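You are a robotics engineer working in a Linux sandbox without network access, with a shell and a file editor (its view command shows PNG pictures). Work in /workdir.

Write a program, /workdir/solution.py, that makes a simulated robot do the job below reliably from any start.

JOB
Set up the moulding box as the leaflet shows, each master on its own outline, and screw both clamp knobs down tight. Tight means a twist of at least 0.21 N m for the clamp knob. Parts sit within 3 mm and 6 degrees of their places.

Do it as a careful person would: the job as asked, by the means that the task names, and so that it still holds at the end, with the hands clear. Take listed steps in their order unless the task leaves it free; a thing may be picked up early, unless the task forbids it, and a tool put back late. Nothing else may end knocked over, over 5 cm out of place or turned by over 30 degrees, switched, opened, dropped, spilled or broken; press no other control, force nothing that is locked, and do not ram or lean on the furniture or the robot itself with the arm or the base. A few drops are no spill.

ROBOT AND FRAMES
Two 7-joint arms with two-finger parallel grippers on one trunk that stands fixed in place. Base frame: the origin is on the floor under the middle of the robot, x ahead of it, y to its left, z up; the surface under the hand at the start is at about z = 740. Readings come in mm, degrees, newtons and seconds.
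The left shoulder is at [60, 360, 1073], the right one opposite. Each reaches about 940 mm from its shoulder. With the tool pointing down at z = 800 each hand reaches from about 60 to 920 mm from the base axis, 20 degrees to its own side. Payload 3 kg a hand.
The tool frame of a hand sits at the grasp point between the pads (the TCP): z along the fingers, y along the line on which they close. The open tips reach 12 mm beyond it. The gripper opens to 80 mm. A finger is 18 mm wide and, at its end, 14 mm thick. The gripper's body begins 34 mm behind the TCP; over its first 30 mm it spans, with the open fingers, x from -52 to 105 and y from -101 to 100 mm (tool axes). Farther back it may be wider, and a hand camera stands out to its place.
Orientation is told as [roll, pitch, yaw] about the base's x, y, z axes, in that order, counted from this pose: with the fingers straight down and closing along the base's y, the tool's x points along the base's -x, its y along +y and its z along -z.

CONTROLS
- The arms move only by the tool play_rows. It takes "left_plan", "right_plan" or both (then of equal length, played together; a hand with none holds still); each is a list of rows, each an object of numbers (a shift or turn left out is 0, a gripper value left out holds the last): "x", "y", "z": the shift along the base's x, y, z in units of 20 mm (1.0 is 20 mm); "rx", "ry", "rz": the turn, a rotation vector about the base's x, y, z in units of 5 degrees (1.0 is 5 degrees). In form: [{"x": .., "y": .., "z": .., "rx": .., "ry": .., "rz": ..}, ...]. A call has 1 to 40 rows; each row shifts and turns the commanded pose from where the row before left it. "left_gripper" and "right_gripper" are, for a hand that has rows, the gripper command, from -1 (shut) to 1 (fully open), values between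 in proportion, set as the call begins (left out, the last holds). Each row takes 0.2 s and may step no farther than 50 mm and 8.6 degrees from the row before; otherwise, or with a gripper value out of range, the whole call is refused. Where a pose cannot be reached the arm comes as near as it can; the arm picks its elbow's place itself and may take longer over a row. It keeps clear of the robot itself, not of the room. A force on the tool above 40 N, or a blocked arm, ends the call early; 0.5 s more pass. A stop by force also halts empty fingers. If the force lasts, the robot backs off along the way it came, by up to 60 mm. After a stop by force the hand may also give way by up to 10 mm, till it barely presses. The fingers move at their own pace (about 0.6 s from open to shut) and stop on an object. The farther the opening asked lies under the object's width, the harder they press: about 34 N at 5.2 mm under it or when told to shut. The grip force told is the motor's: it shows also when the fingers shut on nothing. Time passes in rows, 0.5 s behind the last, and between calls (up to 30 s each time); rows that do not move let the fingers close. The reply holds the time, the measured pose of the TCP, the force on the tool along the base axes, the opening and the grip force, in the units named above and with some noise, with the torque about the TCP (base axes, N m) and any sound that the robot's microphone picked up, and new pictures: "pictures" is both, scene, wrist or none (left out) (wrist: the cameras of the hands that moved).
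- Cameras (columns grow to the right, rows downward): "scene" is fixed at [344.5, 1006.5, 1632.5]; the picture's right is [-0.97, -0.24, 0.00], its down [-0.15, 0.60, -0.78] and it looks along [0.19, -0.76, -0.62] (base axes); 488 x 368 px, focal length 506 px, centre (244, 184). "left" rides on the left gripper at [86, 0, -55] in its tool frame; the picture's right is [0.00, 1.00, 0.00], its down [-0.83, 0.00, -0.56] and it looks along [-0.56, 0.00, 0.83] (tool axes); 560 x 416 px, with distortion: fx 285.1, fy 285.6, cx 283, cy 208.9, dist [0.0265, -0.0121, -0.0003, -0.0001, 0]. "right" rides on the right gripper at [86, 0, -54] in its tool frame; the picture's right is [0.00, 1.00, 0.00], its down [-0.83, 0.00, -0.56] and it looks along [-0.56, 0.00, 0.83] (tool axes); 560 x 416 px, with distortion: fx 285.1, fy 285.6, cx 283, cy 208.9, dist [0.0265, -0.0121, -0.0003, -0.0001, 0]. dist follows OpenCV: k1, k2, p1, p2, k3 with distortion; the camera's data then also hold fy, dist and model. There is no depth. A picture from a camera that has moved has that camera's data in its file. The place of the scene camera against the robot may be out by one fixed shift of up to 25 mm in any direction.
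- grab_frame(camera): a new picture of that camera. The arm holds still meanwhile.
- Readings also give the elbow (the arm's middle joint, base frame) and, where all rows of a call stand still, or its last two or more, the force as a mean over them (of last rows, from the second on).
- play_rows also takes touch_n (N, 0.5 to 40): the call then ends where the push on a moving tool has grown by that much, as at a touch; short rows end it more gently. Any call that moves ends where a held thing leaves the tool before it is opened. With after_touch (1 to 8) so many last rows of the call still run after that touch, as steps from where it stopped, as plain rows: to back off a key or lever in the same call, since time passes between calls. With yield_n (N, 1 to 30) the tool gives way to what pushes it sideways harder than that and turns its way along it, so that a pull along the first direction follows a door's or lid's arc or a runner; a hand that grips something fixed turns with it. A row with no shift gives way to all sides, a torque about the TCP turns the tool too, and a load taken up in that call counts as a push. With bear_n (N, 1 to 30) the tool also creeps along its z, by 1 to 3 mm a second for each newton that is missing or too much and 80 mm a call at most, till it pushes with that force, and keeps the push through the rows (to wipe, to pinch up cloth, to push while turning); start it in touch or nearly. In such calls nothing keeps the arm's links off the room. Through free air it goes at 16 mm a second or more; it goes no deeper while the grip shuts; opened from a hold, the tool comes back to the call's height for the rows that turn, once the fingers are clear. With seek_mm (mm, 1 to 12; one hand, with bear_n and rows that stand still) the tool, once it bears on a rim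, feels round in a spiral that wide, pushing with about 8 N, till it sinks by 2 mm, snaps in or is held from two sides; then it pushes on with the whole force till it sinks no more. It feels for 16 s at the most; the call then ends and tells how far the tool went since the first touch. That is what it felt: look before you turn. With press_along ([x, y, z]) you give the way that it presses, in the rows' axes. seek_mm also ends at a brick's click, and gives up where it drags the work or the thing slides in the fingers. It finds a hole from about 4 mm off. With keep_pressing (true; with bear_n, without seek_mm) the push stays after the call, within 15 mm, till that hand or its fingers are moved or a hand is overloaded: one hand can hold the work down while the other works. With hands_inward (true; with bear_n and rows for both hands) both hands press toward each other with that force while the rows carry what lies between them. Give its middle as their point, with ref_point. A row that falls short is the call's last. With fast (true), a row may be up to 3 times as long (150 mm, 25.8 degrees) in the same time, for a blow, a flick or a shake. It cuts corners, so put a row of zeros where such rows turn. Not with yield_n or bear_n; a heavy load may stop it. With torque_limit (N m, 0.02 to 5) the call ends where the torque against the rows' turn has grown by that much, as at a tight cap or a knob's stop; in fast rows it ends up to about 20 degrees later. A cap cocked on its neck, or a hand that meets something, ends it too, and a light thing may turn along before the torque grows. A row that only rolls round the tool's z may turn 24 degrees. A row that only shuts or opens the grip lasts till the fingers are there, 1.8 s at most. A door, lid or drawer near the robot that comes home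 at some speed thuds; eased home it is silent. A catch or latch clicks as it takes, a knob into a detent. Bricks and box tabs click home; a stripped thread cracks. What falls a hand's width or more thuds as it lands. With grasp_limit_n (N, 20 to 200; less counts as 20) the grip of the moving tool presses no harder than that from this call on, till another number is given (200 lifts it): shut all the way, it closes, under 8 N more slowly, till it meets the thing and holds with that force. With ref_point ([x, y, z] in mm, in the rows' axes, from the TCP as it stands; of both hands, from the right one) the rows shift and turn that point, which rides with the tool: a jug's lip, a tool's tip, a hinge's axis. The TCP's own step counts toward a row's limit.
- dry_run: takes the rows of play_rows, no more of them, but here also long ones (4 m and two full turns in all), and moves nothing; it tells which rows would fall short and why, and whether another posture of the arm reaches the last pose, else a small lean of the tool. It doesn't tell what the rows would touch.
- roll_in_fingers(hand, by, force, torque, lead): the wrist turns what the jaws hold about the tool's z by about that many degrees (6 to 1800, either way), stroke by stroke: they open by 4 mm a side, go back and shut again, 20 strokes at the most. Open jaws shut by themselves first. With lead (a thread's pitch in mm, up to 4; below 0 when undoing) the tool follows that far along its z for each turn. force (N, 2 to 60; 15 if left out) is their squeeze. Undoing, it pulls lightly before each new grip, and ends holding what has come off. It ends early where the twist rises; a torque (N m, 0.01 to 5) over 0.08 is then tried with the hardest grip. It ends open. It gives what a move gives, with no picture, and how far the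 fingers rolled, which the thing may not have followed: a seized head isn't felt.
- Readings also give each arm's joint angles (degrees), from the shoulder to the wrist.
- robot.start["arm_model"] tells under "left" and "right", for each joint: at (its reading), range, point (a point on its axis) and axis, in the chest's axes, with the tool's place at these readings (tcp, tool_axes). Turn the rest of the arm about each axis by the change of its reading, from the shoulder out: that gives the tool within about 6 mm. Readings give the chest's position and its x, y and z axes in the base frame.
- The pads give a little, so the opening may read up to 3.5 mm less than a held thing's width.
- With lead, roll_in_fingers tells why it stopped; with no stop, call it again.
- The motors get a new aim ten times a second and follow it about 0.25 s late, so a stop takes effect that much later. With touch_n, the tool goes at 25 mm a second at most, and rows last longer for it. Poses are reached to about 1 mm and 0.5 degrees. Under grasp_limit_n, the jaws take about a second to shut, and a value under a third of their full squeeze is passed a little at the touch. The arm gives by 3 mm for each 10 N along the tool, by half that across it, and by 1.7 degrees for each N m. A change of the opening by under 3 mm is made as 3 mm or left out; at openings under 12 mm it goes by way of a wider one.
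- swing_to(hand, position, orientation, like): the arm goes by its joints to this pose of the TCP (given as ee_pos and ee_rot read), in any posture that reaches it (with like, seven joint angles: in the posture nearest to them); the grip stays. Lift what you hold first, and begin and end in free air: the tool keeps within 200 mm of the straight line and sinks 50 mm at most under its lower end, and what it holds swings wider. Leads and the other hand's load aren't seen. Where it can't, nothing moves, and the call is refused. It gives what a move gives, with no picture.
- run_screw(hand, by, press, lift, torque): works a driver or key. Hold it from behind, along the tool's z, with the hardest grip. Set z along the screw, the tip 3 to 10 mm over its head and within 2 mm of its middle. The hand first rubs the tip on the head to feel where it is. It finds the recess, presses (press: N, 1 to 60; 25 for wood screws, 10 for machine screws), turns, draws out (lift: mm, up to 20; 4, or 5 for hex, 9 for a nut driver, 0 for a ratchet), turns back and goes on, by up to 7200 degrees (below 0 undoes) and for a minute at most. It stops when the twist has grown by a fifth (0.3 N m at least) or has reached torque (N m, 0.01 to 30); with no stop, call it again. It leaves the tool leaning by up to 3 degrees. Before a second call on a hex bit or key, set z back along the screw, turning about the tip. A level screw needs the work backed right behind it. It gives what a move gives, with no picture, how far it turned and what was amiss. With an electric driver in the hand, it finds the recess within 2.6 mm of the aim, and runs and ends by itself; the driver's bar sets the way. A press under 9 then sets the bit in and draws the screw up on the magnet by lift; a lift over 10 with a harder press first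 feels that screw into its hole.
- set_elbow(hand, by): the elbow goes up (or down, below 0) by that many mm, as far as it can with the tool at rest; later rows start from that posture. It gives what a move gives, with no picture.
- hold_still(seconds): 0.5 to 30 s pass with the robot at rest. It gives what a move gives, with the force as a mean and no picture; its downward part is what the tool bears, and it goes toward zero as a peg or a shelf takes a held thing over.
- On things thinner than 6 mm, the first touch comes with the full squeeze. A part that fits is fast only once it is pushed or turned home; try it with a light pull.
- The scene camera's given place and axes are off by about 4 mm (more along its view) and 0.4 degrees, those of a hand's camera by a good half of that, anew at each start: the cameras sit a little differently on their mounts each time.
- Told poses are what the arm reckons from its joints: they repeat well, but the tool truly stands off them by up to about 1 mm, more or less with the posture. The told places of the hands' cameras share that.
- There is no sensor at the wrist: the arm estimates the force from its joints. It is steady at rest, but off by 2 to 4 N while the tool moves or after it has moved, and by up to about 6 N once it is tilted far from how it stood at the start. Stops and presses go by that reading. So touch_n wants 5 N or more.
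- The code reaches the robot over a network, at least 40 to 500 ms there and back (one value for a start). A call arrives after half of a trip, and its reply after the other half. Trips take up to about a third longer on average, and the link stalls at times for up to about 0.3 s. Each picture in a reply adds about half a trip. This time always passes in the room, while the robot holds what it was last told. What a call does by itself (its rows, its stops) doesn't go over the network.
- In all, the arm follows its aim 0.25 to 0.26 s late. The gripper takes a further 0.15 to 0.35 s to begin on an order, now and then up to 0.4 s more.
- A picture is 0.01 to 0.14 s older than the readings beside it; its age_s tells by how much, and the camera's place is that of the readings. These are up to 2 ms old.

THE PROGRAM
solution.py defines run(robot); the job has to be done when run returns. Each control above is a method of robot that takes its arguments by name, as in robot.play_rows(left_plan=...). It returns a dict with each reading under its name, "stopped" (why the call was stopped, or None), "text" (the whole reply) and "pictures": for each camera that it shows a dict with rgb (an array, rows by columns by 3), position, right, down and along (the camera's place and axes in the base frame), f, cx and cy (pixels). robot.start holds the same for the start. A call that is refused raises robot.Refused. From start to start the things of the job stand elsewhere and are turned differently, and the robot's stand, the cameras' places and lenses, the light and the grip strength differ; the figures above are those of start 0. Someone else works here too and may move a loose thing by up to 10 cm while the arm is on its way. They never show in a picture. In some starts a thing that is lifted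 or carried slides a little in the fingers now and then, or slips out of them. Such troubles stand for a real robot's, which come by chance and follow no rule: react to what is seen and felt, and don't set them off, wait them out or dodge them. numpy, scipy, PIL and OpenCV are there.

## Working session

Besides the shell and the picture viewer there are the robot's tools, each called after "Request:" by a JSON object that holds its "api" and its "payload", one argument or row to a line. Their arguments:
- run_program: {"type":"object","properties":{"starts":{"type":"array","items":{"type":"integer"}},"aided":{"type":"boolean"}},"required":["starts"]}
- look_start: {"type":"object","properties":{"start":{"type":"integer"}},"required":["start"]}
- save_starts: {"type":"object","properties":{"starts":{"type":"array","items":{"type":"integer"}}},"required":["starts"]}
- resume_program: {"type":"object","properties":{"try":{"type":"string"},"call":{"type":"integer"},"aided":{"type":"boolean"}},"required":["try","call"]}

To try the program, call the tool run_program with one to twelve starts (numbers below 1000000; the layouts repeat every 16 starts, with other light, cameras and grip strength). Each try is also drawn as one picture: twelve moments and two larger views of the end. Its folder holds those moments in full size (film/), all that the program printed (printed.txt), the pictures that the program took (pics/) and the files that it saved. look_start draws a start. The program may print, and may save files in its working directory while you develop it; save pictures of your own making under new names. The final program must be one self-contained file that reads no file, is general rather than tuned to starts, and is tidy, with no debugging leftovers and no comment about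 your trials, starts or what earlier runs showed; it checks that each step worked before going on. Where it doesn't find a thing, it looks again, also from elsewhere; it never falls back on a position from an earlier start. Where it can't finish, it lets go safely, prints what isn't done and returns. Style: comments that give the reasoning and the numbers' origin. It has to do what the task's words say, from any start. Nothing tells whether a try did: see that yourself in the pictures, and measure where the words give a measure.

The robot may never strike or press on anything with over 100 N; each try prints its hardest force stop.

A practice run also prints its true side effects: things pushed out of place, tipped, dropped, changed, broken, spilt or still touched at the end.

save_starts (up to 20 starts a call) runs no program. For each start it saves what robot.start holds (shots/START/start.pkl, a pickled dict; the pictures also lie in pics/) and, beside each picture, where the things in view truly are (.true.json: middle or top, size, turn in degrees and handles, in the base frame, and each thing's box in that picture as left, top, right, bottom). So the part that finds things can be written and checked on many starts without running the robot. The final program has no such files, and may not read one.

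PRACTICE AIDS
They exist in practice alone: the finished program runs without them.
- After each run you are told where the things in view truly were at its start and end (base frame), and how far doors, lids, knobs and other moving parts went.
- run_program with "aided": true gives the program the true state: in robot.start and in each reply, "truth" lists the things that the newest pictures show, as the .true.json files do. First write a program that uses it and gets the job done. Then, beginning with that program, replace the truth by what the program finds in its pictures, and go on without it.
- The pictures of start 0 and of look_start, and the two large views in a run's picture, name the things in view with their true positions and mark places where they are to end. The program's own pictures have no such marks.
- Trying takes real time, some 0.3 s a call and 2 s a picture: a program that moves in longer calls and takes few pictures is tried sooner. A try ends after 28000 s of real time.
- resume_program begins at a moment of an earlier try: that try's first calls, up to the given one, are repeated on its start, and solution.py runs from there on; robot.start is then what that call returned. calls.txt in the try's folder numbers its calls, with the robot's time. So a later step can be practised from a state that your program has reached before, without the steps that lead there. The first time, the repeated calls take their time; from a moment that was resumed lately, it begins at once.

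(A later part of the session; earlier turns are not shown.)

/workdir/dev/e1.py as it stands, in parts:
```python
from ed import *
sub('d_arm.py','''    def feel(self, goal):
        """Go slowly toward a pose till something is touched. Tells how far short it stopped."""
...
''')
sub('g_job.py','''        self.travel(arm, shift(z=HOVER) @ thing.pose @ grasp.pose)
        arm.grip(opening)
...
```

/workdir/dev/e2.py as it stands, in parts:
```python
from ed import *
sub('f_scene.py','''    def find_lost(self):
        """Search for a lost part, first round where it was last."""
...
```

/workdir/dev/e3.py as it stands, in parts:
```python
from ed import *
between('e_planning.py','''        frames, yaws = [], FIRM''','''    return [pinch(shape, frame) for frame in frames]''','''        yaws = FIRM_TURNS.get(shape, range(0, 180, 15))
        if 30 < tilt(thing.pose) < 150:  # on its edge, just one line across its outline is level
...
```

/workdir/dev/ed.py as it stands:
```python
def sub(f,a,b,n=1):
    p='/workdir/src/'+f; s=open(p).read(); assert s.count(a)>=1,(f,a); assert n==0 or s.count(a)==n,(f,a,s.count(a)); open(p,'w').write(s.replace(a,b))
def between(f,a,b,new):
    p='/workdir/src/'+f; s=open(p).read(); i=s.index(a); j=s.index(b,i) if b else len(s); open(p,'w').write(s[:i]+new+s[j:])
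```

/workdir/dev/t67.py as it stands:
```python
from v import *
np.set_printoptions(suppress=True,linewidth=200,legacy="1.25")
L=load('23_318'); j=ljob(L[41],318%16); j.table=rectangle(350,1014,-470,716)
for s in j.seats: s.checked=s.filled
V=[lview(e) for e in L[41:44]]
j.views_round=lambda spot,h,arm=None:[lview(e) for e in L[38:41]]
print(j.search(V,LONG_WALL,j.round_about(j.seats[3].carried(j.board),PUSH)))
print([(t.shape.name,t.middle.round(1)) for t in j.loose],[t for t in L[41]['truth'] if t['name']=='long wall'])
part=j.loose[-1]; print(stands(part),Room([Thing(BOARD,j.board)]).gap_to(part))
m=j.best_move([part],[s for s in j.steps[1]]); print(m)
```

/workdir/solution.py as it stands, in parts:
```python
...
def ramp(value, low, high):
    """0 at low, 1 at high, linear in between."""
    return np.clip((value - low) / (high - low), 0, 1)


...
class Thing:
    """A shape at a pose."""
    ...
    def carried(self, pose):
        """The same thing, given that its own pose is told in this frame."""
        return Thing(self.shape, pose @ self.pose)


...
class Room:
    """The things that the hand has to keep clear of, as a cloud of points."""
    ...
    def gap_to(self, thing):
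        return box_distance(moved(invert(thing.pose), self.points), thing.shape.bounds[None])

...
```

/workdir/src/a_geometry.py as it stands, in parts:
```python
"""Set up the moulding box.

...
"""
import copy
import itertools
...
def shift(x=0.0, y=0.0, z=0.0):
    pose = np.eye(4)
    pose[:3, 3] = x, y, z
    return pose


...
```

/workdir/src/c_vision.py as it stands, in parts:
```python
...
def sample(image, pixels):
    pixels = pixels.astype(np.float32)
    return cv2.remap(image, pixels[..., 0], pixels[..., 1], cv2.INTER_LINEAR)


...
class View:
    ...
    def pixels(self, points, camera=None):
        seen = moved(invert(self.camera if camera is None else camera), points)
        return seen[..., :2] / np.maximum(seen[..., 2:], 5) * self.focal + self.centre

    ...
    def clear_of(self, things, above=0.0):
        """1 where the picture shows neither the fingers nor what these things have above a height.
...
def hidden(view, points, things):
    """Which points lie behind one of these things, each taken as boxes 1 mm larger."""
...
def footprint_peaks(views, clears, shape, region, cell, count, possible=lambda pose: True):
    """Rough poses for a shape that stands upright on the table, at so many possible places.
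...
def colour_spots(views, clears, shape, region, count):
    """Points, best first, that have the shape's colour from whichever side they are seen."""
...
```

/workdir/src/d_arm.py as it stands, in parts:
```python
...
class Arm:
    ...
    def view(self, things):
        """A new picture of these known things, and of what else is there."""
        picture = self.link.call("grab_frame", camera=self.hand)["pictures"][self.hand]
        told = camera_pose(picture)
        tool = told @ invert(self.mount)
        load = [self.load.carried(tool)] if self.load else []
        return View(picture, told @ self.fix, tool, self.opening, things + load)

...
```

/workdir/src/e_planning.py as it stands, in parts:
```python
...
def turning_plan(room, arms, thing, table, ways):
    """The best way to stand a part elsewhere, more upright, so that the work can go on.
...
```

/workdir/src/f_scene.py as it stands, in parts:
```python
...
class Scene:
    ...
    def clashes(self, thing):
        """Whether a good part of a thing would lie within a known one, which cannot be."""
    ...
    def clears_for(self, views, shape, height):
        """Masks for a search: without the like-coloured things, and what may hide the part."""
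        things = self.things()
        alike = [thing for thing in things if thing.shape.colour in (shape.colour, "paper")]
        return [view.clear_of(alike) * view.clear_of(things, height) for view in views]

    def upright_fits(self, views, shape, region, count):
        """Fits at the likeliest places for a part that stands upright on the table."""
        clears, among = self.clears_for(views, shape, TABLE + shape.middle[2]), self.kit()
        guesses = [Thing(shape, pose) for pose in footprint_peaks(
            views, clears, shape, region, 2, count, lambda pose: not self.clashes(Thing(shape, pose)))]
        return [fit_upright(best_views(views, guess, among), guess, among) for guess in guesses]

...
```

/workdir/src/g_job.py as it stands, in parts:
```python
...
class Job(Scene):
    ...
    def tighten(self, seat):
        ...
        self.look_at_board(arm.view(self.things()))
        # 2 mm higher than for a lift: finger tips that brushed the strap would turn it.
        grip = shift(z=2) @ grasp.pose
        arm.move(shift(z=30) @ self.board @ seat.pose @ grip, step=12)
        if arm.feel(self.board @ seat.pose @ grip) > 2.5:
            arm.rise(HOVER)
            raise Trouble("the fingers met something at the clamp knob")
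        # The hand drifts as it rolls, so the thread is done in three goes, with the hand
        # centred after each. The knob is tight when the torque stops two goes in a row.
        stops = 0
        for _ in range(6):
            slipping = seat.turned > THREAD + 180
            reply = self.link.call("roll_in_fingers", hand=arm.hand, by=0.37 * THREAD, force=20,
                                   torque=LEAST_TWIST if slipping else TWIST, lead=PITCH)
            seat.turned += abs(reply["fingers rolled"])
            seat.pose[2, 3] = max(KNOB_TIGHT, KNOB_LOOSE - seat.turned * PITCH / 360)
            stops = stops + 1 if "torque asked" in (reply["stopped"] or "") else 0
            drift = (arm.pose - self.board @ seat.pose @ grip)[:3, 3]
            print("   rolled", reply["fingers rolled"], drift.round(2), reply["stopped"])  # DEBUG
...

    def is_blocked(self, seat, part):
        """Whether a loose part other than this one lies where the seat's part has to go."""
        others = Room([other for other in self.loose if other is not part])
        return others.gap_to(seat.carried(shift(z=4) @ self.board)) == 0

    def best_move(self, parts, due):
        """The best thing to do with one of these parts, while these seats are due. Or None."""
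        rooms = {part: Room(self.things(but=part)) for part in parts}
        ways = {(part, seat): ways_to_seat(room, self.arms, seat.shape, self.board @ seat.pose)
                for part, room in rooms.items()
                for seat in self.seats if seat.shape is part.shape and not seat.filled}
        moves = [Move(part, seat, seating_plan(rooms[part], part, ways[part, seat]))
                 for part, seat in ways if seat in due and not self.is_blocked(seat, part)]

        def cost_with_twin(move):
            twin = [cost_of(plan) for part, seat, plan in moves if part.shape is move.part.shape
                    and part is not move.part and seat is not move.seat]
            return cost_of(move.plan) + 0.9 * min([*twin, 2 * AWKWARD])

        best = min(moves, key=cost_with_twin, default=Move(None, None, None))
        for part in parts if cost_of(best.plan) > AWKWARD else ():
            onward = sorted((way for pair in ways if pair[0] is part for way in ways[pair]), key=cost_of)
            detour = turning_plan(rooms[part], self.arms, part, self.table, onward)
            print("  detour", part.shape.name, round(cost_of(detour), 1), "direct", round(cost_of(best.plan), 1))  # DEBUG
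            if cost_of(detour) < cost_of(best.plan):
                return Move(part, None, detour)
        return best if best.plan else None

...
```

```bash
cd /workdir/dev; python3 - <<'E'
from ed import *
sub('g_job.py','''                for part, room in rooms.items()
                for seat in self.seats if seat.shape is part.shape and not seat.filled}
''','''                for part, room in rooms.items() for seat in self.seats if self.is_open(seat, part)}
''')
sub('g_job.py',''' if seat in due and not self.is_blocked(seat, part)]''',''' if seat in due]''')
between('g_job.py','    def is_blocked(self, seat, part):','    def best_move(','''    def is_open(self, seat, part):
        """Whether a seat waits for this part, with no other one fallen across it."""
        others = Room([other for other in self.loose if other is not part])
        return (seat.shape is part.shape and not seat.filled
                and others.gap_to(seat.carried(shift(z=4) @ self.board)) > 0)

''')
between('a_geometry.py','"""Set up','import copy','''"""Set up the moulding box: masters, long walls, end walls, clamp straps, clamp knobs.

The hands' cameras find everything, by fitting the outlines of measured models
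to the edges in the pictures. Each part is looked at closely before it is taken,
seen in one picture together with the board before it is lowered, lowered by
touch, and looked at again when the fingers have let go. Whatever has been moved
or has fallen is searched for, stood upright and put in anew.

Lengths are in mm, angles in degrees, poses are 4 x 4 matrices.
"""
''')
E
cd ..; ./build.sh; awk 'length>100{print FNR": "$0}' solution.py
```

```text
646:         shown = ramp(abs(facing), 0.25, 0.6) * sample(view.clear_of([]), np.vstack(spots)[None]).min()
735:         shown = sample(view.clear_of([]), view.pixels(points)[None])[0] * ~hidden(view, points, among)
965:         return 1 < slack < 470 and swivel < 110 and bend > 12 and abs(twist) < 152 and wrist[0] > 230
1395:             found = sorted((one for one in found if one[0] < np.inf), key=lambda one: one[0])[:count]
1619:             views, clears, shape, region, 2, count, lambda pose: not self.clashes(Thing(shape, pose)))]
1660:         """Look closely at the likeliest spots in these pictures. Tells whether the part was there."""
1663:             for spot in colour_spots(views, self.clears_for(views, shape, height), shape, region, 2):
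2007:             onward = sorted((way for pair in ways if pair[0] is part for way in ways[pair]), key=cost_of)
2097:             print(f"Not done: one {seat.shape.name} is not {'tight' if seat.filled else 'in place'}.")
```

```bash
cd /workdir/dev; python3 - <<'E'
from ed import *
sub('c_vision.py','''        shown = ramp(abs(facing), 0.25, 0.6) * sample(view.clear_of([]), np.vstack(spots)[None]).min()
''','''        shown = sample(view.clear_of([]), np.vstack(spots)[None]).min()
        shown *= ramp(abs(facing), 0.25, 0.6)
''')
sub('c_vision.py','''        shown = sample(view.clear_of([]), view.pixels(points)[None])[0] * ~hidden(view, points, among)
''','''        shown = sample(view.clear_of([]), view.pixels(points)[None])[0]
        shown *= ~hidden(view, points, among)
''')
sub('d_arm.py','''        return 1 < slack < 470 and swivel < 110 and bend > 12 and abs(twist) < 152 and wrist[0] > 230
''','''        return (1 < slack < 470 and swivel < 110 and bend > 12 and abs(twist) < 152
                and wrist[0] > 230)
''')
sub('e_planning.py','''            found = sorted((one for one in found if one[0] < np.inf), key=lambda one: one[0])[:count]
''','''            found = [one for one in sorted(found, key=lambda one: one[0])[:count]
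                     if one[0] < np.inf]
''')
sub('f_scene.py','''        guesses = [Thing(shape, pose) for pose in footprint_peaks(
            views, clears, shape, region, 2, count, lambda pose: not self.clashes(Thing(shape, pose)))]
''','''        poses = footprint_peaks(views, clears, shape, region, 2, count,
                                lambda pose: not self.clashes(Thing(shape, pose)))
        guesses = [Thing(shape, pose) for pose in poses]
''')
sub('f_scene.py','''in these pictures. Tells whether the part was there."""''','''in these pictures. Tells whether it was there."""''')
sub('f_scene.py','''"""Look closely at the likeliest spots in these pictures. Tells whether it was there."""''','''"""Look closely at the likeliest spots for a part. Tells whether it was found."""''')
sub('f_scene.py','''            for spot in colour_spots(views, self.clears_for(views, shape, height), shape, region, 2):
''','''            clears = self.clears_for(views, shape, height)
            for spot in colour_spots(views, clears, shape, region, 2):
''')
sub('g_job.py','''            onward = sorted((way for pair in ways if pair[0] is part for way in ways[pair]), key=cost_of)
            detour = turning_plan(rooms[part], self.arms, part, self.table, onward)
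''','''            onward = [way for seat in self.seats for way in ways.get((part, seat), ())]
            onward.sort(key=cost_of)
            detour = turning_plan(rooms[part], self.arms, part, self.table, onward)
''')
sub('g_job.py','''            print(f"Not done: one {seat.shape.name} is not {'tight' if seat.filled else 'in place'}.")
''','''            lack = "tight" if seat.filled else "in place"
            print(f"Not done: one {seat.shape.name} is not {lack}.")
''')
sub('g_job.py','''        # centred after each. The knob is tight when the torque stops two goes in a row.
''','''        # centred after each. The knob is tight when the torque stops two goes in a row.
        # Fingers that have rolled half a turn past the thread's end are slipping on it.
''')
E
cd ..; ./build.sh; awk 'length>100{print FNR": "$0}' solution.py; python3 -c "import solution"; python3 -m pyflakes solution.py 2>&1 | head; cd dev; export OMP_NUM_THREADS=1; python3 t67.py | tail -4 | cut -c1-150; grep -n "STILL_ON_BOARD\|DEBUG" ../solution.py
```

```text
python3.13: No module named pyflakes
       [ 0.,  0.,  0.,  1.]]), width=10.000000000000005, cost=0.0), goal=array([[ -0.00393027,  -0.99999228,  -0.00000276, 554.22485365],
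       [  0.99999228,  -0.00393027,  -0.0000307 , 113.20471562],
       [  0.00003069,  -0.00000288,   1.        , 754.0007578 ],
       [  0.        ,   0.        ,   0.        ,   1.        ]])))
1419:STILL_ON_BOARD = 0.46  # on the dark board edges are fainter: 0.5 and more against under 0.4
1842:        if found.sharp < STILL_ON_BOARD:
1904:        self.board_seen = found.sharp > STILL_ON_BOARD
```

Request:
{"api": "run_program", "payload": {
  "starts": [343,344,345,346,347,348,349,350,351,352,353,354]
}}

```text
start 343: the program ran to its end; ended at 884 s after 258 calls; force stops 0; side effects: none; picture: runs/025_start343/film.png
truly, at the start (base frame, mm): moulding board middle [659.0, 49.0, 782.0], turned -93.0 degrees; frog master middle [511.0, -187.0, 749.0], turned 48.0 degrees; heart master middle [595.0, -202.0, 749.0], turned 104.0 degrees; butterfly master middle [717.0, -340.0, 749.0], turned 36.0 degrees; long wall middle [696.0, 366.0, 762.0], turned -95.0 degrees; end wall middle [519.0, 210.0, 762.0], turned -81.0 degrees; clamp strap middle [563.0, 441.0, 745.0], turned 30.0 degrees; long wall middle [792.0, 318.0, 762.0], turned -85.0 degrees; end wall middle [631.0, 323.0, 762.0], turned -95.0 degrees; clamp strap middle [723.0, -245.0, 745.0], turned 44.0 degrees; clamp knob middle [518.0, -328.0, 748.0], turned 94.0 degrees; clamp knob middle [778.0, -27.0, 748.0], turned 177.0 degrees
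truly, at the end (base frame, mm): moulding board middle [657.0, 48.0, 782.0], turned -93.0 degrees; frog master middle [661.0, 101.0, 768.0], turned -95.0 degrees; heart master middle [654.0, 48.0, 768.0], turned -94.0 degrees; butterfly master middle [652.0, -6.0, 768.0], turned -93.0 degrees; long wall middle [618.0, 50.0, 776.0], turned -93.0 degrees; end wall middle [662.0, 135.0, 776.0], turned -3.0 degrees; clamp strap middle [650.0, -68.0, 803.0], turned -93.0 degrees; long wall middle [696.0, 45.0, 776.0], turned -93.0 degrees; end wall middle [652.0, -41.0, 776.0], turned -3.0 degrees; clamp strap middle [664.0, 163.0, 803.0], turned 87.0 degrees; clamp knob middle [664.0, 165.0, 816.0], turned 4.0 degrees; clamp knob middle [650.0, -70.0, 816.0], turned 65.0 degrees; chubby brush middle [508.0, -690.0, 746.0], turned -87.0 degrees; chubby brush middle [556.0, -690.0, 746.0], turned -92.0 degrees; paint pack middle [588.0, 730.0, 748.0], turned -85.0 degrees; case lid middle [698.0, -660.0, 770.0], turned -90.0 degrees
truly, parts that move: pink kit box right front ear turns from 90 (shut) to 0 (open) degrees: -0 at the start, -0 to -0 on the way, -0 at the end; pink kit box right side turns from 90 (shut) to 0 (open) degrees: 0 at the start, 0 to 0 on the way, 0 at the end

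start 344: the program ran to its end; ended at 960 s after 299 calls; force stops 0; side effects: none; picture: runs/025_start344/film.png
truly, at the start (base frame, mm): moulding board middle [714.0, -28.0, 782.0], turned -94.0 degrees; frog master middle [561.0, -55.0, 749.0], turned 63.0 degrees; heart master middle [712.0, -360.0, 749.0], turned -80.0 degrees; butterfly master middle [742.0, -263.0, 749.0], turned -144.0 degrees; long wall middle [673.0, 303.0, 762.0], turned -101.0 degrees; end wall middle [499.0, 281.0, 762.0], turned -87.0 degrees; clamp strap middle [580.0, 107.0, 745.0], turned -87.0 degrees; long wall middle [792.0, 254.0, 762.0], turned -107.0 degrees; end wall middle [602.0, 313.0, 762.0], turned -94.0 degrees; clamp strap middle [556.0, 175.0, 745.0], turned -1.0 degrees; clamp knob middle [571.0, -264.0, 748.0], turned -12.0 degrees; clamp knob middle [629.0, -259.0, 748.0], turned -133.0 degrees
truly, at the end (base frame, mm): moulding board middle [712.0, -29.0, 782.0], turned -93.0 degrees; frog master middle [716.0, 25.0, 768.0], turned -92.0 degrees; heart master middle [709.0, -28.0, 768.0], turned -94.0 degrees; butterfly master middle [707.0, -83.0, 768.0], turned -94.0 degrees; long wall middle [673.0, -27.0, 776.0], turned -93.0 degrees; end wall middle [708.0, -116.0, 776.0], turned 177.0 degrees; clamp strap middle [705.0, -145.0, 803.0], turned -93.0 degrees; long wall middle [751.0, -31.0, 776.0], turned -93.0 degrees; end wall middle [716.0, 59.0, 776.0], turned -3.0 degrees; clamp strap middle [718.0, 86.0, 803.0], turned 88.0 degrees; clamp knob middle [706.0, -147.0, 816.0], turned 66.0 degrees; clamp knob middle [718.0, 89.0, 816.0], turned -169.0 degrees; chubby brush middle [508.0, -740.0, 746.0], turned -87.0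 degrees; chubby brush middle [556.0, -740.0, 746.0], turned -92.0 degrees; case lid middle [698.0, -710.0, 770.0], turned -90.0 degrees
Trouble: the clamp strap slipped out of the fingers.

start 345: the program ran to its end; ended at 925 s after 260 calls; force stops 0; side effects: none; picture: runs/025_start345/film.png
truly, at the start (base frame, mm): moulding board middle [671.0, 199.0, 782.0], turned 86.0 degrees; frog master middle [547.0, -42.0, 749.0], turned -155.0 degrees; heart master middle [796.0, 150.0, 749.0], turned -99.0 degrees; butterfly master middle [842.0, -38.0, 749.0], turned 92.0 degrees; long wall middle [677.0, 493.0, 762.0], turned -82.0 degrees; end wall middle [546.0, 501.0, 762.0], turned -115.0 degrees; clamp strap middle [513.0, 599.0, 745.0], turned -144.0 degrees; long wall middle [796.0, 415.0, 762.0], turned -89.0 degrees; end wall middle [610.0, 522.0, 762.0], turned -103.0 degrees; clamp strap middle [525.0, 372.0, 745.0], turned -165.0 degrees; clamp knob middle [533.0, -217.0, 748.0], turned 100.0 degrees; clamp knob middle [656.0, -95.0, 748.0], turned -81.0 degrees
truly, at the end (base frame, mm): moulding board middle [669.0, 199.0, 782.0], turned 86.0 degrees; frog master middle [664.0, 146.0, 768.0], turned 86.0 degrees; heart master middle [671.0, 199.0, 768.0], turned 86.0 degrees; butterfly master middle [673.0, 253.0, 768.0], turned 85.0 degrees; long wall middle [707.0, 197.0, 776.0], turned -94.0 degrees; end wall middle [662.0, 112.0, 776.0], turned 176.0 degrees; clamp strap middle [677.0, 314.0, 803.0], turned 86.0 degrees; long wall middle [629.0, 203.0, 776.0], turned -94.0 degrees; end wall middle [674.0, 287.0, 776.0], turned 176.0 degrees; clamp strap middle [660.0, 84.0, 803.0], turned -94.0 degrees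; clamp knob middle [661.0, 82.0, 816.0], turned 126.0 degrees; clamp knob middle [677.0, 317.0, 816.0], turned -117.0 degrees; chubby brush middle [508.0, -540.0, 746.0], turned -87.0 degrees; chubby brush middle [556.0, -540.0, 746.0], turned -92.0 degrees; case lid middle [698.0, -510.0, 770.0], turned -90.0 degrees; paint pack middle [588.0, 880.0, 748.0], turned -85.0 degrees
truly, parts that move: pink kit box right front ear turns from 90 (shut) to 0 (open) degrees: -0 at the start, -0 to -0 on the way, -0 at the end; pink kit box right side turns from 90 (shut) to 0 (open) degrees: 0 at the start, 0 to 0 on the way, 0 at the end

start 346: the program ran to its end; ended at 1077 s after 314 calls; force stops 0; side effects: none; picture: runs/025_start346/film.png
truly, at the start (base frame, mm): moulding board middle [792.0, -112.0, 782.0], turned 93.0 degrees; frog master middle [658.0, -323.0, 749.0], turned 10.0 degrees; heart master middle [534.0, -429.0, 749.0], turned -20.0 degrees; butterfly master middle [923.0, -336.0, 749.0], turned 144.0 degrees; long wall middle [709.0, 291.0, 762.0], turned -89.0 degrees; end wall middle [542.0, 181.0, 762.0], turned -93.0 degrees; clamp strap middle [562.0, -166.0, 745.0], turned 20.0 degrees; long wall middle [756.0, 235.0, 762.0], turned -94.0 degrees; end wall middle [633.0, 245.0, 762.0], turned -110.0 degrees; clamp strap middle [628.0, 1.0, 745.0], turned -177.0 degrees; clamp knob middle [633.0, -409.0, 748.0], turned -107.0 degrees; clamp knob middle [676.0, -241.0, 748.0], turned -175.0 degrees
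truly, at the end (base frame, mm): moulding board middle [788.0, -113.0, 782.0], turned 93.0 degrees; frog master middle [790.0, -167.0, 768.0], turned 93.0 degrees; heart master middle [791.0, -113.0, 768.0], turned 93.0 degrees; butterfly master middle [786.0, -59.0, 768.0], turned 93.0 degrees; long wall middle [750.0, -115.0, 776.0], turned -87.0 degrees; end wall middle [793.0, -201.0, 776.0], turned -176.0 degrees; clamp strap middle [795.0, -229.0, 803.0], turned -86.0 degrees; long wall middle [827.0, -110.0, 776.0], turned -87.0 degrees; end wall middle [783.0, -25.0, 776.0], turned 3.0 degrees; clamp strap middle [781.0, 3.0, 803.0], turned 93.0 degrees; clamp knob middle [795.0, -231.0, 816.0], turned -46.0 degrees; clamp knob middle [781.0, 5.0, 816.0], turned -163.0 degrees; chubby brush middle [558.0, -740.0, 746.0], turned -87.0 degrees; chubby brush middle [606.0, -740.0, 746.0], turned -92.0 degrees
truly, parts that move: pink kit box right front ear turns from 90 (shut) to 0 (open) degrees: -0 at the start, -0 to -0 on the way, -0 at the end
Trouble: the butterfly master is no longer where it was.

start 347: the program ran to its end; ended at 1069 s after 318 calls; force stops 0; side effects: none; picture: runs/025_start347/film.png
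truly, at the start (base frame, mm): moulding board middle [764.0, 178.0, 782.0], turned -90.0 degrees; frog master middle [754.0, -150.0, 749.0], turned 81.0 degrees; heart master middle [638.0, 222.0, 749.0], turned 82.0 degrees; butterfly master middle [687.0, -205.0, 749.0], turned -47.0 degrees; long wall middle [750.0, 487.0, 762.0], turned -101.0 degrees; end wall middle [616.0, 462.0, 762.0], turned -88.0 degrees; clamp strap middle [643.0, 357.0, 745.0], turned 92.0 degrees; long wall middle [844.0, 519.0, 762.0], turned -71.0 degrees; end wall middle [557.0, 462.0, 762.0], turned -78.0 degrees; clamp strap middle [745.0, -41.0, 745.0], turned 103.0 degrees; clamp knob middle [617.0, -155.0, 748.0], turned -176.0 degrees; clamp knob middle [812.0, -85.0, 748.0], turned 123.0 degrees
truly, at the end (base frame, mm): moulding board middle [761.0, 178.0, 782.0], turned -91.0 degrees; frog master middle [763.0, 232.0, 768.0], turned -90.0 degrees; heart master middle [758.0, 179.0, 768.0], turned -89.0 degrees; butterfly master middle [759.0, 124.0, 768.0], turned -92.0 degrees; long wall middle [722.0, 178.0, 776.0], turned -91.0 degrees; end wall middle [759.0, 90.0, 776.0], turned 0.0 degrees; clamp strap middle [760.0, 62.0, 803.0], turned -91.0 degrees; long wall middle [800.0, 177.0, 776.0], turned -91.0 degrees; end wall middle [762.0, 266.0, 776.0], turned -1.0 degrees; clamp strap middle [762.0, 293.0, 803.0], turned 90.0 degrees; clamp knob middle [762.0, 296.0, 816.0], turned -171.0 degrees; clamp knob middle [759.0, 60.0, 816.0], turned 70.0 degrees; chubby brush middle [558.0, -540.0, 746.0], turned -87.0 degrees; chubby brush middle [606.0, -540.0, 746.0], turned -92.0 degrees
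Trouble: the end wall slipped out of the fingers.

start 348: the program ran to its end; ended at 975 s after 289 calls; force stops 0; side effects: none; picture: runs/025_start348/film.png
truly, at the start (base frame, mm): moulding board middle [664.0, 85.0, 782.0], turned -102.0 degrees; frog master middle [522.0, -239.0, 749.0], turned 57.0 degrees; heart master middle [505.0, 19.0, 749.0], turned 29.0 degrees; butterfly master middle [479.0, 175.0, 749.0], turned -157.0 degrees; long wall middle [626.0, 372.0, 762.0], turned -112.0 degrees; end wall middle [447.0, 388.0, 762.0], turned -98.0 degrees; clamp strap middle [475.0, 257.0, 745.0], turned 160.0 degrees; long wall middle [773.0, 386.0, 762.0], turned -116.0 degrees; end wall middle [525.0, 402.0, 762.0], turned -120.0 degrees; clamp strap middle [448.0, -134.0, 745.0], turned -103.0 degrees; clamp knob middle [818.0, -148.0, 748.0], turned 154.0 degrees; clamp knob middle [658.0, -204.0, 748.0], turned 104.0 degrees
truly, at the end (base frame, mm): moulding board middle [663.0, 86.0, 782.0], turned -103.0 degrees; frog master middle [675.0, 138.0, 768.0], turned -103.0 degrees; heart master middle [660.0, 87.0, 768.0], turned -101.0 degrees; butterfly master middle [649.0, 33.0, 768.0], turned -103.0 degrees; long wall middle [625.0, 95.0, 776.0], turned -103.0 degrees; end wall middle [682.0, 172.0, 776.0], turned -13.0 degrees; clamp strap middle [688.0, 199.0, 803.0], turned 77.0 degrees; long wall middle [701.0, 78.0, 776.0], turned -103.0 degrees; end wall middle [644.0, 0.0, 776.0], turned -13.0 degrees; clamp strap middle [637.0, -27.0, 803.0], turned -103.0 degrees; clamp knob middle [689.0, 201.0, 816.0], turned 178.0 degrees; clamp knob middle [637.0, -29.0, 816.0], turned 116.0 degrees;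 chubby brush middle [458.0, -590.0, 746.0], turned -87.0 degrees; chubby brush middle [506.0, -590.0, 746.0], turned -92.0 degrees; case lid middle [648.0, -560.0, 770.0], turned -90.0 degrees; paint pack middle [538.0, 830.0, 748.0], turned -85.0 degrees

start 349: the program ran to its end; ended at 1475 s after 388 calls; force stops 0; side effects: none; picture: runs/025_start349/film.png
truly, at the start (base frame, mm): moulding board middle [593.0, 50.0, 782.0], turned -91.0 degrees; frog master middle [724.0, -161.0, 749.0], turned 85.0 degrees; heart master middle [416.0, 1.0, 749.0], turned 131.0 degrees; butterfly master middle [482.0, 23.0, 749.0], turned -74.0 degrees; long wall middle [720.0, 278.0, 762.0], turned -80.0 degrees; end wall middle [447.0, 340.0, 762.0], turned -91.0 degrees; clamp strap middle [452.0, 203.0, 745.0], turned -91.0 degrees; long wall middle [579.0, 364.0, 762.0], turned -78.0 degrees; end wall middle [500.0, 313.0, 762.0], turned -93.0 degrees; clamp strap middle [614.0, -203.0, 745.0], turned 65.0 degrees; clamp knob middle [441.0, -128.0, 748.0], turned 157.0 degrees; clamp knob middle [546.0, -307.0, 748.0], turned -100.0 degrees; leaflet middle [891.0, -27.0, 873.0], turned -97.0 degrees
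truly, at the end (base frame, mm): moulding board middle [593.0, 50.0, 782.0], turned -91.0 degrees; frog master middle [724.0, -161.0, 749.0], turned 85.0 degrees; heart master middle [743.0, 92.0, 749.0], turned -61.0 degrees; long wall middle [720.0, 278.0, 762.0], turned -80.0 degrees; long wall middle [579.0, 364.0, 762.0], turned -78.0 degrees; end wall middle [500.0, 313.0, 762.0], turned -93.0 degrees; clamp strap middle [614.0, -203.0, 745.0], turned 65.0 degrees; clamp knob middle [441.0, -128.0, 748.0], turned 157.0 degrees; clamp knob middle [546.0, -307.0, 748.0], turned -100.0 degrees; chubby brush middle [408.0, -690.0, 746.0], turned -87.0 degrees; chubby brush middle [456.0, -690.0, 746.0], turned -92.0 degrees; case lid middle [598.0, -660.0, 770.0], turned -90.0 degrees
Trouble: the heart master does not go in.
Trouble: the heart master does not go in.
Trouble: the heart master does not go in.
Trouble: the heart master slipped out of the fingers.
Trouble: the heart master does not go in.
Trouble: the heart master does not go in.
Trouble: the heart master does not go in.
Trouble: the heart master does not go in.
Trouble: the heart master does not go in.
Trouble: the heart master does not go in.
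Trouble: the heart master does not go in.
Trouble: the heart master does not go in.
Not done: one frog master is not in place.
Not done: one heart master is not in place.
Not done: one butterfly master is not in place.
Not done: one long wall is not in place.
Not done: one long wall is not in place.
Not done: one end wall is not in place.
Not done: one end wall is not in place.
Not done: one clamp strap is not in place.
Not done: one clamp strap is not in place.
Not done: one clamp knob is not in place.
Not done: one clamp knob is not in place.

start 350: the program ran to its end; ended at 997 s after 305 calls; force stops 0; side effects: none; picture: runs/025_start350/film.png
truly, at the start (base frame, mm): moulding board middle [606.0, 114.0, 782.0], turned -89.0 degrees; frog master middle [413.0, -130.0, 749.0], turned 37.0 degrees; heart master middle [676.0, -264.0, 749.0], turned 15.0 degrees; butterfly master middle [793.0, -178.0, 749.0], turned -103.0 degrees; long wall middle [622.0, 409.0, 762.0], turned -89.0 degrees; end wall middle [522.0, 407.0, 762.0], turned -83.0 degrees; clamp strap middle [789.0, 75.0, 745.0], turned -100.0 degrees; long wall middle [756.0, 402.0, 762.0], turned -83.0 degrees; end wall middle [575.0, 405.0, 762.0], turned -82.0 degrees; clamp strap middle [459.0, 328.0, 745.0], turned 176.0 degrees; clamp knob middle [572.0, -120.0, 748.0], turned -173.0 degrees; clamp knob middle [525.0, -261.0, 748.0], turned 46.0 degrees; case lid middle [648.0, -560.0, 770.0], turned -90.0 degrees
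truly, at the end (base frame, mm): moulding board middle [603.0, 114.0, 782.0], turned -89.0 degrees; frog master middle [604.0, 168.0, 768.0], turned -88.0 degrees; heart master middle [601.0, 115.0, 768.0], turned -89.0 degrees; butterfly master middle [604.0, 60.0, 768.0], turned -89.0 degrees; long wall middle [643.0, 115.0, 776.0], turned -89.0 degrees; end wall middle [606.0, 27.0, 776.0], turned 1.0 degrees; clamp strap middle [606.0, -1.0, 803.0], turned -89.0 degrees; long wall middle [565.0, 113.0, 776.0], turned -89.0 degrees; end wall middle [602.0, 202.0, 776.0], turned 1.0 degrees; clamp strap middle [601.0, 229.0, 803.0], turned 92.0 degrees; clamp knob middle [601.0, 232.0, 816.0], turned 133.0 degrees; clamp knob middle [606.0, -4.0, 816.0], turned 74.0 degrees; chubby brush middle [458.0, -590.0, 746.0], turned -87.0 degrees; chubby brush middle [506.0, -590.0, 746.0], turned -92.0 degrees; case lid middle [648.0, -560.0, 770.0], turned -90.0 degrees
Trouble: the frog master is no longer where it was.

start 351: the program ran to its end; ended at 967 s after 277 calls; force stops 0; side effects: none; picture: runs/025_start351/film.png
truly, at the start (base frame, mm): moulding board middle [656.0, 121.0, 782.0], turned -8.0 degrees; frog master middle [638.0, -170.0, 749.0], turned -86.0 degrees; heart master middle [902.0, -231.0, 749.0], turned -79.0 degrees; butterfly master middle [800.0, -36.0, 749.0], turned 44.0 degrees; long wall middle [657.0, 412.0, 762.0], turned -100.0 degrees; end wall middle [547.0, 289.0, 762.0], turned -81.0 degrees; clamp strap middle [479.0, 317.0, 745.0], turned -54.0 degrees; long wall middle [725.0, 419.0, 762.0], turned -99.0 degrees; end wall middle [600.0, 315.0, 762.0], turned -99.0 degrees; clamp strap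 middle [746.0, -223.0, 745.0], turned -69.0 degrees; clamp knob middle [651.0, -102.0, 748.0], turned 85.0 degrees; clamp knob middle [708.0, -14.0, 748.0], turned -105.0 degrees
truly, at the end (base frame, mm): moulding board middle [653.0, 121.0, 782.0], turned -8.0 degrees; frog master middle [600.0, 130.0, 768.0], turned -10.0 degrees; heart master middle [652.0, 118.0, 768.0], turned -9.0 degrees; butterfly master middle [707.0, 112.0, 768.0], turned -8.0 degrees; long wall middle [647.0, 82.0, 776.0], turned -9.0 degrees; end wall middle [739.0, 107.0, 776.0], turned -98.0 degrees; clamp strap middle [767.0, 104.0, 803.0], turned -9.0 degrees; long wall middle [658.0, 159.0, 776.0], turned -9.0 degrees; end wall middle [566.0, 134.0, 776.0], turned -98.0 degrees; clamp strap middle [538.0, 138.0, 803.0], turned 171.0 degrees; clamp knob middle [769.0, 103.0, 816.0], turned 151.0 degrees; clamp knob middle [536.0, 138.0, 816.0], turned -32.0 degrees; chubby brush middle [508.0, -640.0, 746.0], turned -87.0 degrees; chubby brush middle [556.0, -640.0, 746.0], turned -92.0 degrees; case lid middle [698.0, -610.0, 770.0], turned -90.0 degrees

start 352: the program ran to its end; ended at 978 s after 281 calls; force stops 0; side effects: none; picture: runs/025_start352/film.png
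truly, at the start (base frame, mm): moulding board middle [611.0, 3.0, 782.0], turned -99.0 degrees; frog master middle [647.0, -378.0, 749.0], turned -129.0 degrees; heart master middle [888.0, -273.0, 749.0], turned 2.0 degrees; butterfly master middle [518.0, -272.0, 749.0], turned -138.0 degrees; long wall middle [798.0, 220.0, 762.0], turned -95.0 degrees; end wall middle [655.0, 270.0, 762.0], turned -88.0 degrees; clamp strap middle [478.0, 99.0, 745.0], turned -102.0 degrees; long wall middle [724.0, 320.0, 762.0], turned -94.0 degrees; end wall middle [517.0, 281.0, 762.0], turned -110.0 degrees; clamp strap middle [717.0, -219.0, 745.0], turned -159.0 degrees; clamp knob middle [794.0, -170.0, 748.0], turned 156.0 degrees; clamp knob middle [928.0, -202.0, 748.0], turned 2.0 degrees; case lid middle [698.0, -660.0, 770.0], turned -90.0 degrees; chubby brush middle [556.0, -690.0, 746.0], turned -92.0 degrees; chubby brush middle [508.0, -690.0, 746.0], turned -87.0 degrees
truly, at the end (base frame, mm): moulding board middle [607.0, 2.0, 782.0], turned -100.0 degrees; frog master middle [619.0, 56.0, 768.0], turned -101.0 degrees; heart master middle [605.0, 4.0, 768.0], turned -101.0 degrees; butterfly master middle [597.0, -51.0, 768.0], turned -101.0 degrees; long wall middle [646.0, -4.0, 776.0], turned -100.0 degrees; end wall middle [592.0, -84.0, 776.0], turned -10.0 degrees; clamp strap middle [629.0, 117.0, 803.0], turned 80.0 degrees; long wall middle [570.0, 10.0, 776.0], turned -100.0 degrees; end wall middle [624.0, 89.0, 776.0], turned -10.0 degrees; clamp strap middle [587.0, -111.0, 803.0], turned -99.0 degrees; clamp knob middle [586.0, -114.0, 816.0], turned 180.0 degrees; clamp knob middle [628.0, 118.0, 816.0], turned 60.0 degrees; chubby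 brush middle [508.0, -690.0, 746.0], turned -87.0 degrees; chubby brush middle [556.0, -690.0, 746.0], turned -92.0 degrees; paint pack middle [588.0, 730.0, 748.0], turned -85.0 degrees; case lid middle [698.0, -660.0, 770.0], turned -90.0 degrees

start 353: the program ran to its end; ended at 987 s after 256 calls; force stops 0; side effects: none; picture: runs/025_start353/film.png
truly, at the start (base frame, mm): moulding board middle [653.0, 40.0, 782.0], turned -93.0 degrees; frog master middle [669.0, -237.0, 749.0], turned -36.0 degrees; heart master middle [512.0, -212.0, 749.0], turned -4.0 degrees; butterfly master middle [830.0, -203.0, 749.0], turned 126.0 degrees; long wall middle [625.0, 382.0, 762.0], turned -76.0 degrees; end wall middle [488.0, 381.0, 762.0], turned -69.0 degrees; clamp strap middle [501.0, 128.0, 745.0], turned 110.0 degrees; long wall middle [723.0, 343.0, 762.0], turned -88.0 degrees; end wall middle [571.0, 361.0, 762.0], turned -91.0 degrees; clamp strap middle [523.0, 261.0, 745.0], turned 101.0 degrees; clamp knob middle [490.0, -40.0, 748.0], turned -152.0 degrees; clamp knob middle [508.0, -290.0, 748.0], turned -102.0 degrees
truly, at the end (base frame, mm): moulding board middle [650.0, 39.0, 782.0], turned -94.0 degrees; frog master middle [655.0, 92.0, 768.0], turned -94.0 degrees; heart master middle [647.0, 39.0, 768.0], turned -93.0 degrees; butterfly master middle [645.0, -15.0, 768.0], turned -94.0 degrees; long wall middle [689.0, 36.0, 776.0], turned -94.0 degrees; end wall middle [656.0, 127.0, 776.0], turned -4.0 degrees; clamp strap middle [658.0, 154.0, 803.0], turned 86.0 degrees; long wall middle [611.0, 41.0, 776.0], turned -94.0 degrees; end wall middle [644.0, -49.0, 776.0], turned -4.0 degrees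; clamp strap middle [642.0, -76.0, 803.0], turned -94.0 degrees; clamp knob middle [658.0, 156.0, 816.0], turned 125.0 degrees; clamp knob middle [642.0, -79.0, 816.0], turned -173.0 degrees; chubby brush middle [458.0, -640.0, 746.0], turned -87.0 degrees; chubby brush middle [506.0, -640.0, 746.0], turned -92.0 degrees; case lid middle [648.0, -610.0, 770.0], turned -90.0 degrees

start 354: the program ran to its end; ended at 948 s after 258 calls; force stops 0; side effects: none; picture: runs/025_start354/film.png
truly, at the start (base frame, mm): moulding board middle [698.0, 80.0, 782.0], turned -90.0 degrees; frog master middle [597.0, -130.0, 749.0], turned 74.0 degrees; heart master middle [809.0, 87.0, 749.0], turned 179.0 degrees; butterfly master middle [542.0, 47.0, 749.0], turned -38.0 degrees; long wall middle [652.0, 409.0, 762.0], turned -93.0 degrees; end wall middle [479.0, 377.0, 762.0], turned -90.0 degrees; clamp strap middle [505.0, 172.0, 745.0], turned -144.0 degrees; long wall middle [708.0, 423.0, 762.0], turned -92.0 degrees; end wall middle [581.0, 282.0, 762.0], turned -110.0 degrees; clamp strap middle [549.0, -303.0, 745.0], turned -115.0 degrees; clamp knob middle [544.0, -45.0, 748.0], turned 28.0 degrees; clamp knob middle [822.0, -105.0, 748.0], turned 55.0 degrees
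truly, at the end (base frame, mm): moulding board middle [696.0, 80.0, 782.0], turned -90.0 degrees; frog master middle [697.0, 133.0, 768.0], turned -89.0 degrees; heart master middle [693.0, 80.0, 768.0], turned -90.0 degrees; butterfly master middle [695.0, 26.0, 768.0], turned -91.0 degrees; long wall middle [657.0, 79.0, 776.0], turned -90.0 degrees; end wall middle [696.0, -8.0, 776.0], turned 1.0 degrees; clamp strap middle [696.0, 195.0, 803.0], turned 90.0 degrees; long wall middle [735.0, 80.0, 776.0], turned -90.0 degrees; end wall middle [696.0, 168.0, 776.0], turned 0.0 degrees; clamp strap middle [697.0, -36.0, 803.0], turned -90.0 degrees; clamp knob middle [696.0, 198.0, 816.0], turned -50.0 degrees; clamp knob middle [696.0, -38.0, 816.0], turned -46.0 degrees; chubby brush middle [508.0, -640.0, 746.0], turned -87.0 degrees; chubby brush middle [556.0, -640.0, 746.0], turned -92.0 degrees; paint pack middle [588.0, 780.0, 748.0], turned -85.0 degrees; case lid middle [698.0, -610.0, 770.0], turned -90.0 degrees
```

```bash
cd /workdir; ls runs/025_start349; cat runs/025_start349/printed.txt; wc -l src/*
```

```text
calls.txt
film
film.png
pics
printed.txt
solution.py
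Trouble: the heart master does not go in.
Trouble: the heart master does not go in.
Trouble: the heart master does not go in.
Trouble: the heart master slipped out of the fingers.
Trouble: the heart master does not go in.
Trouble: the heart master does not go in.
Trouble: the heart master does not go in.
Trouble: the heart master does not go in.
Trouble: the heart master does not go in.
Trouble: the heart master does not go in.
Trouble: the heart master does not go in.
Trouble: the heart master does not go in.
Not done: one frog master is not in place.
Not done: one heart master is not in place.
Not done: one butterfly master is not in place.
Not done: one long wall is not in place.
Not done: one long wall is not in place.
Not done: one end wall is not in place.
Not done: one end wall is not in place.
Not done: one clamp strap is not in place.
Not done: one clamp strap is not in place.
Not done: one clamp knob is not in place.
Not done: one clamp knob is not in place.
   173 src/a_geometry.py
   156 src/b_kit.py
   517 src/c_vision.py
   205 src/d_arm.py
   354 src/e_planning.py
   343 src/f_scene.py
   367 src/g_job.py
     2 src/z_main.py
  2117 total
```

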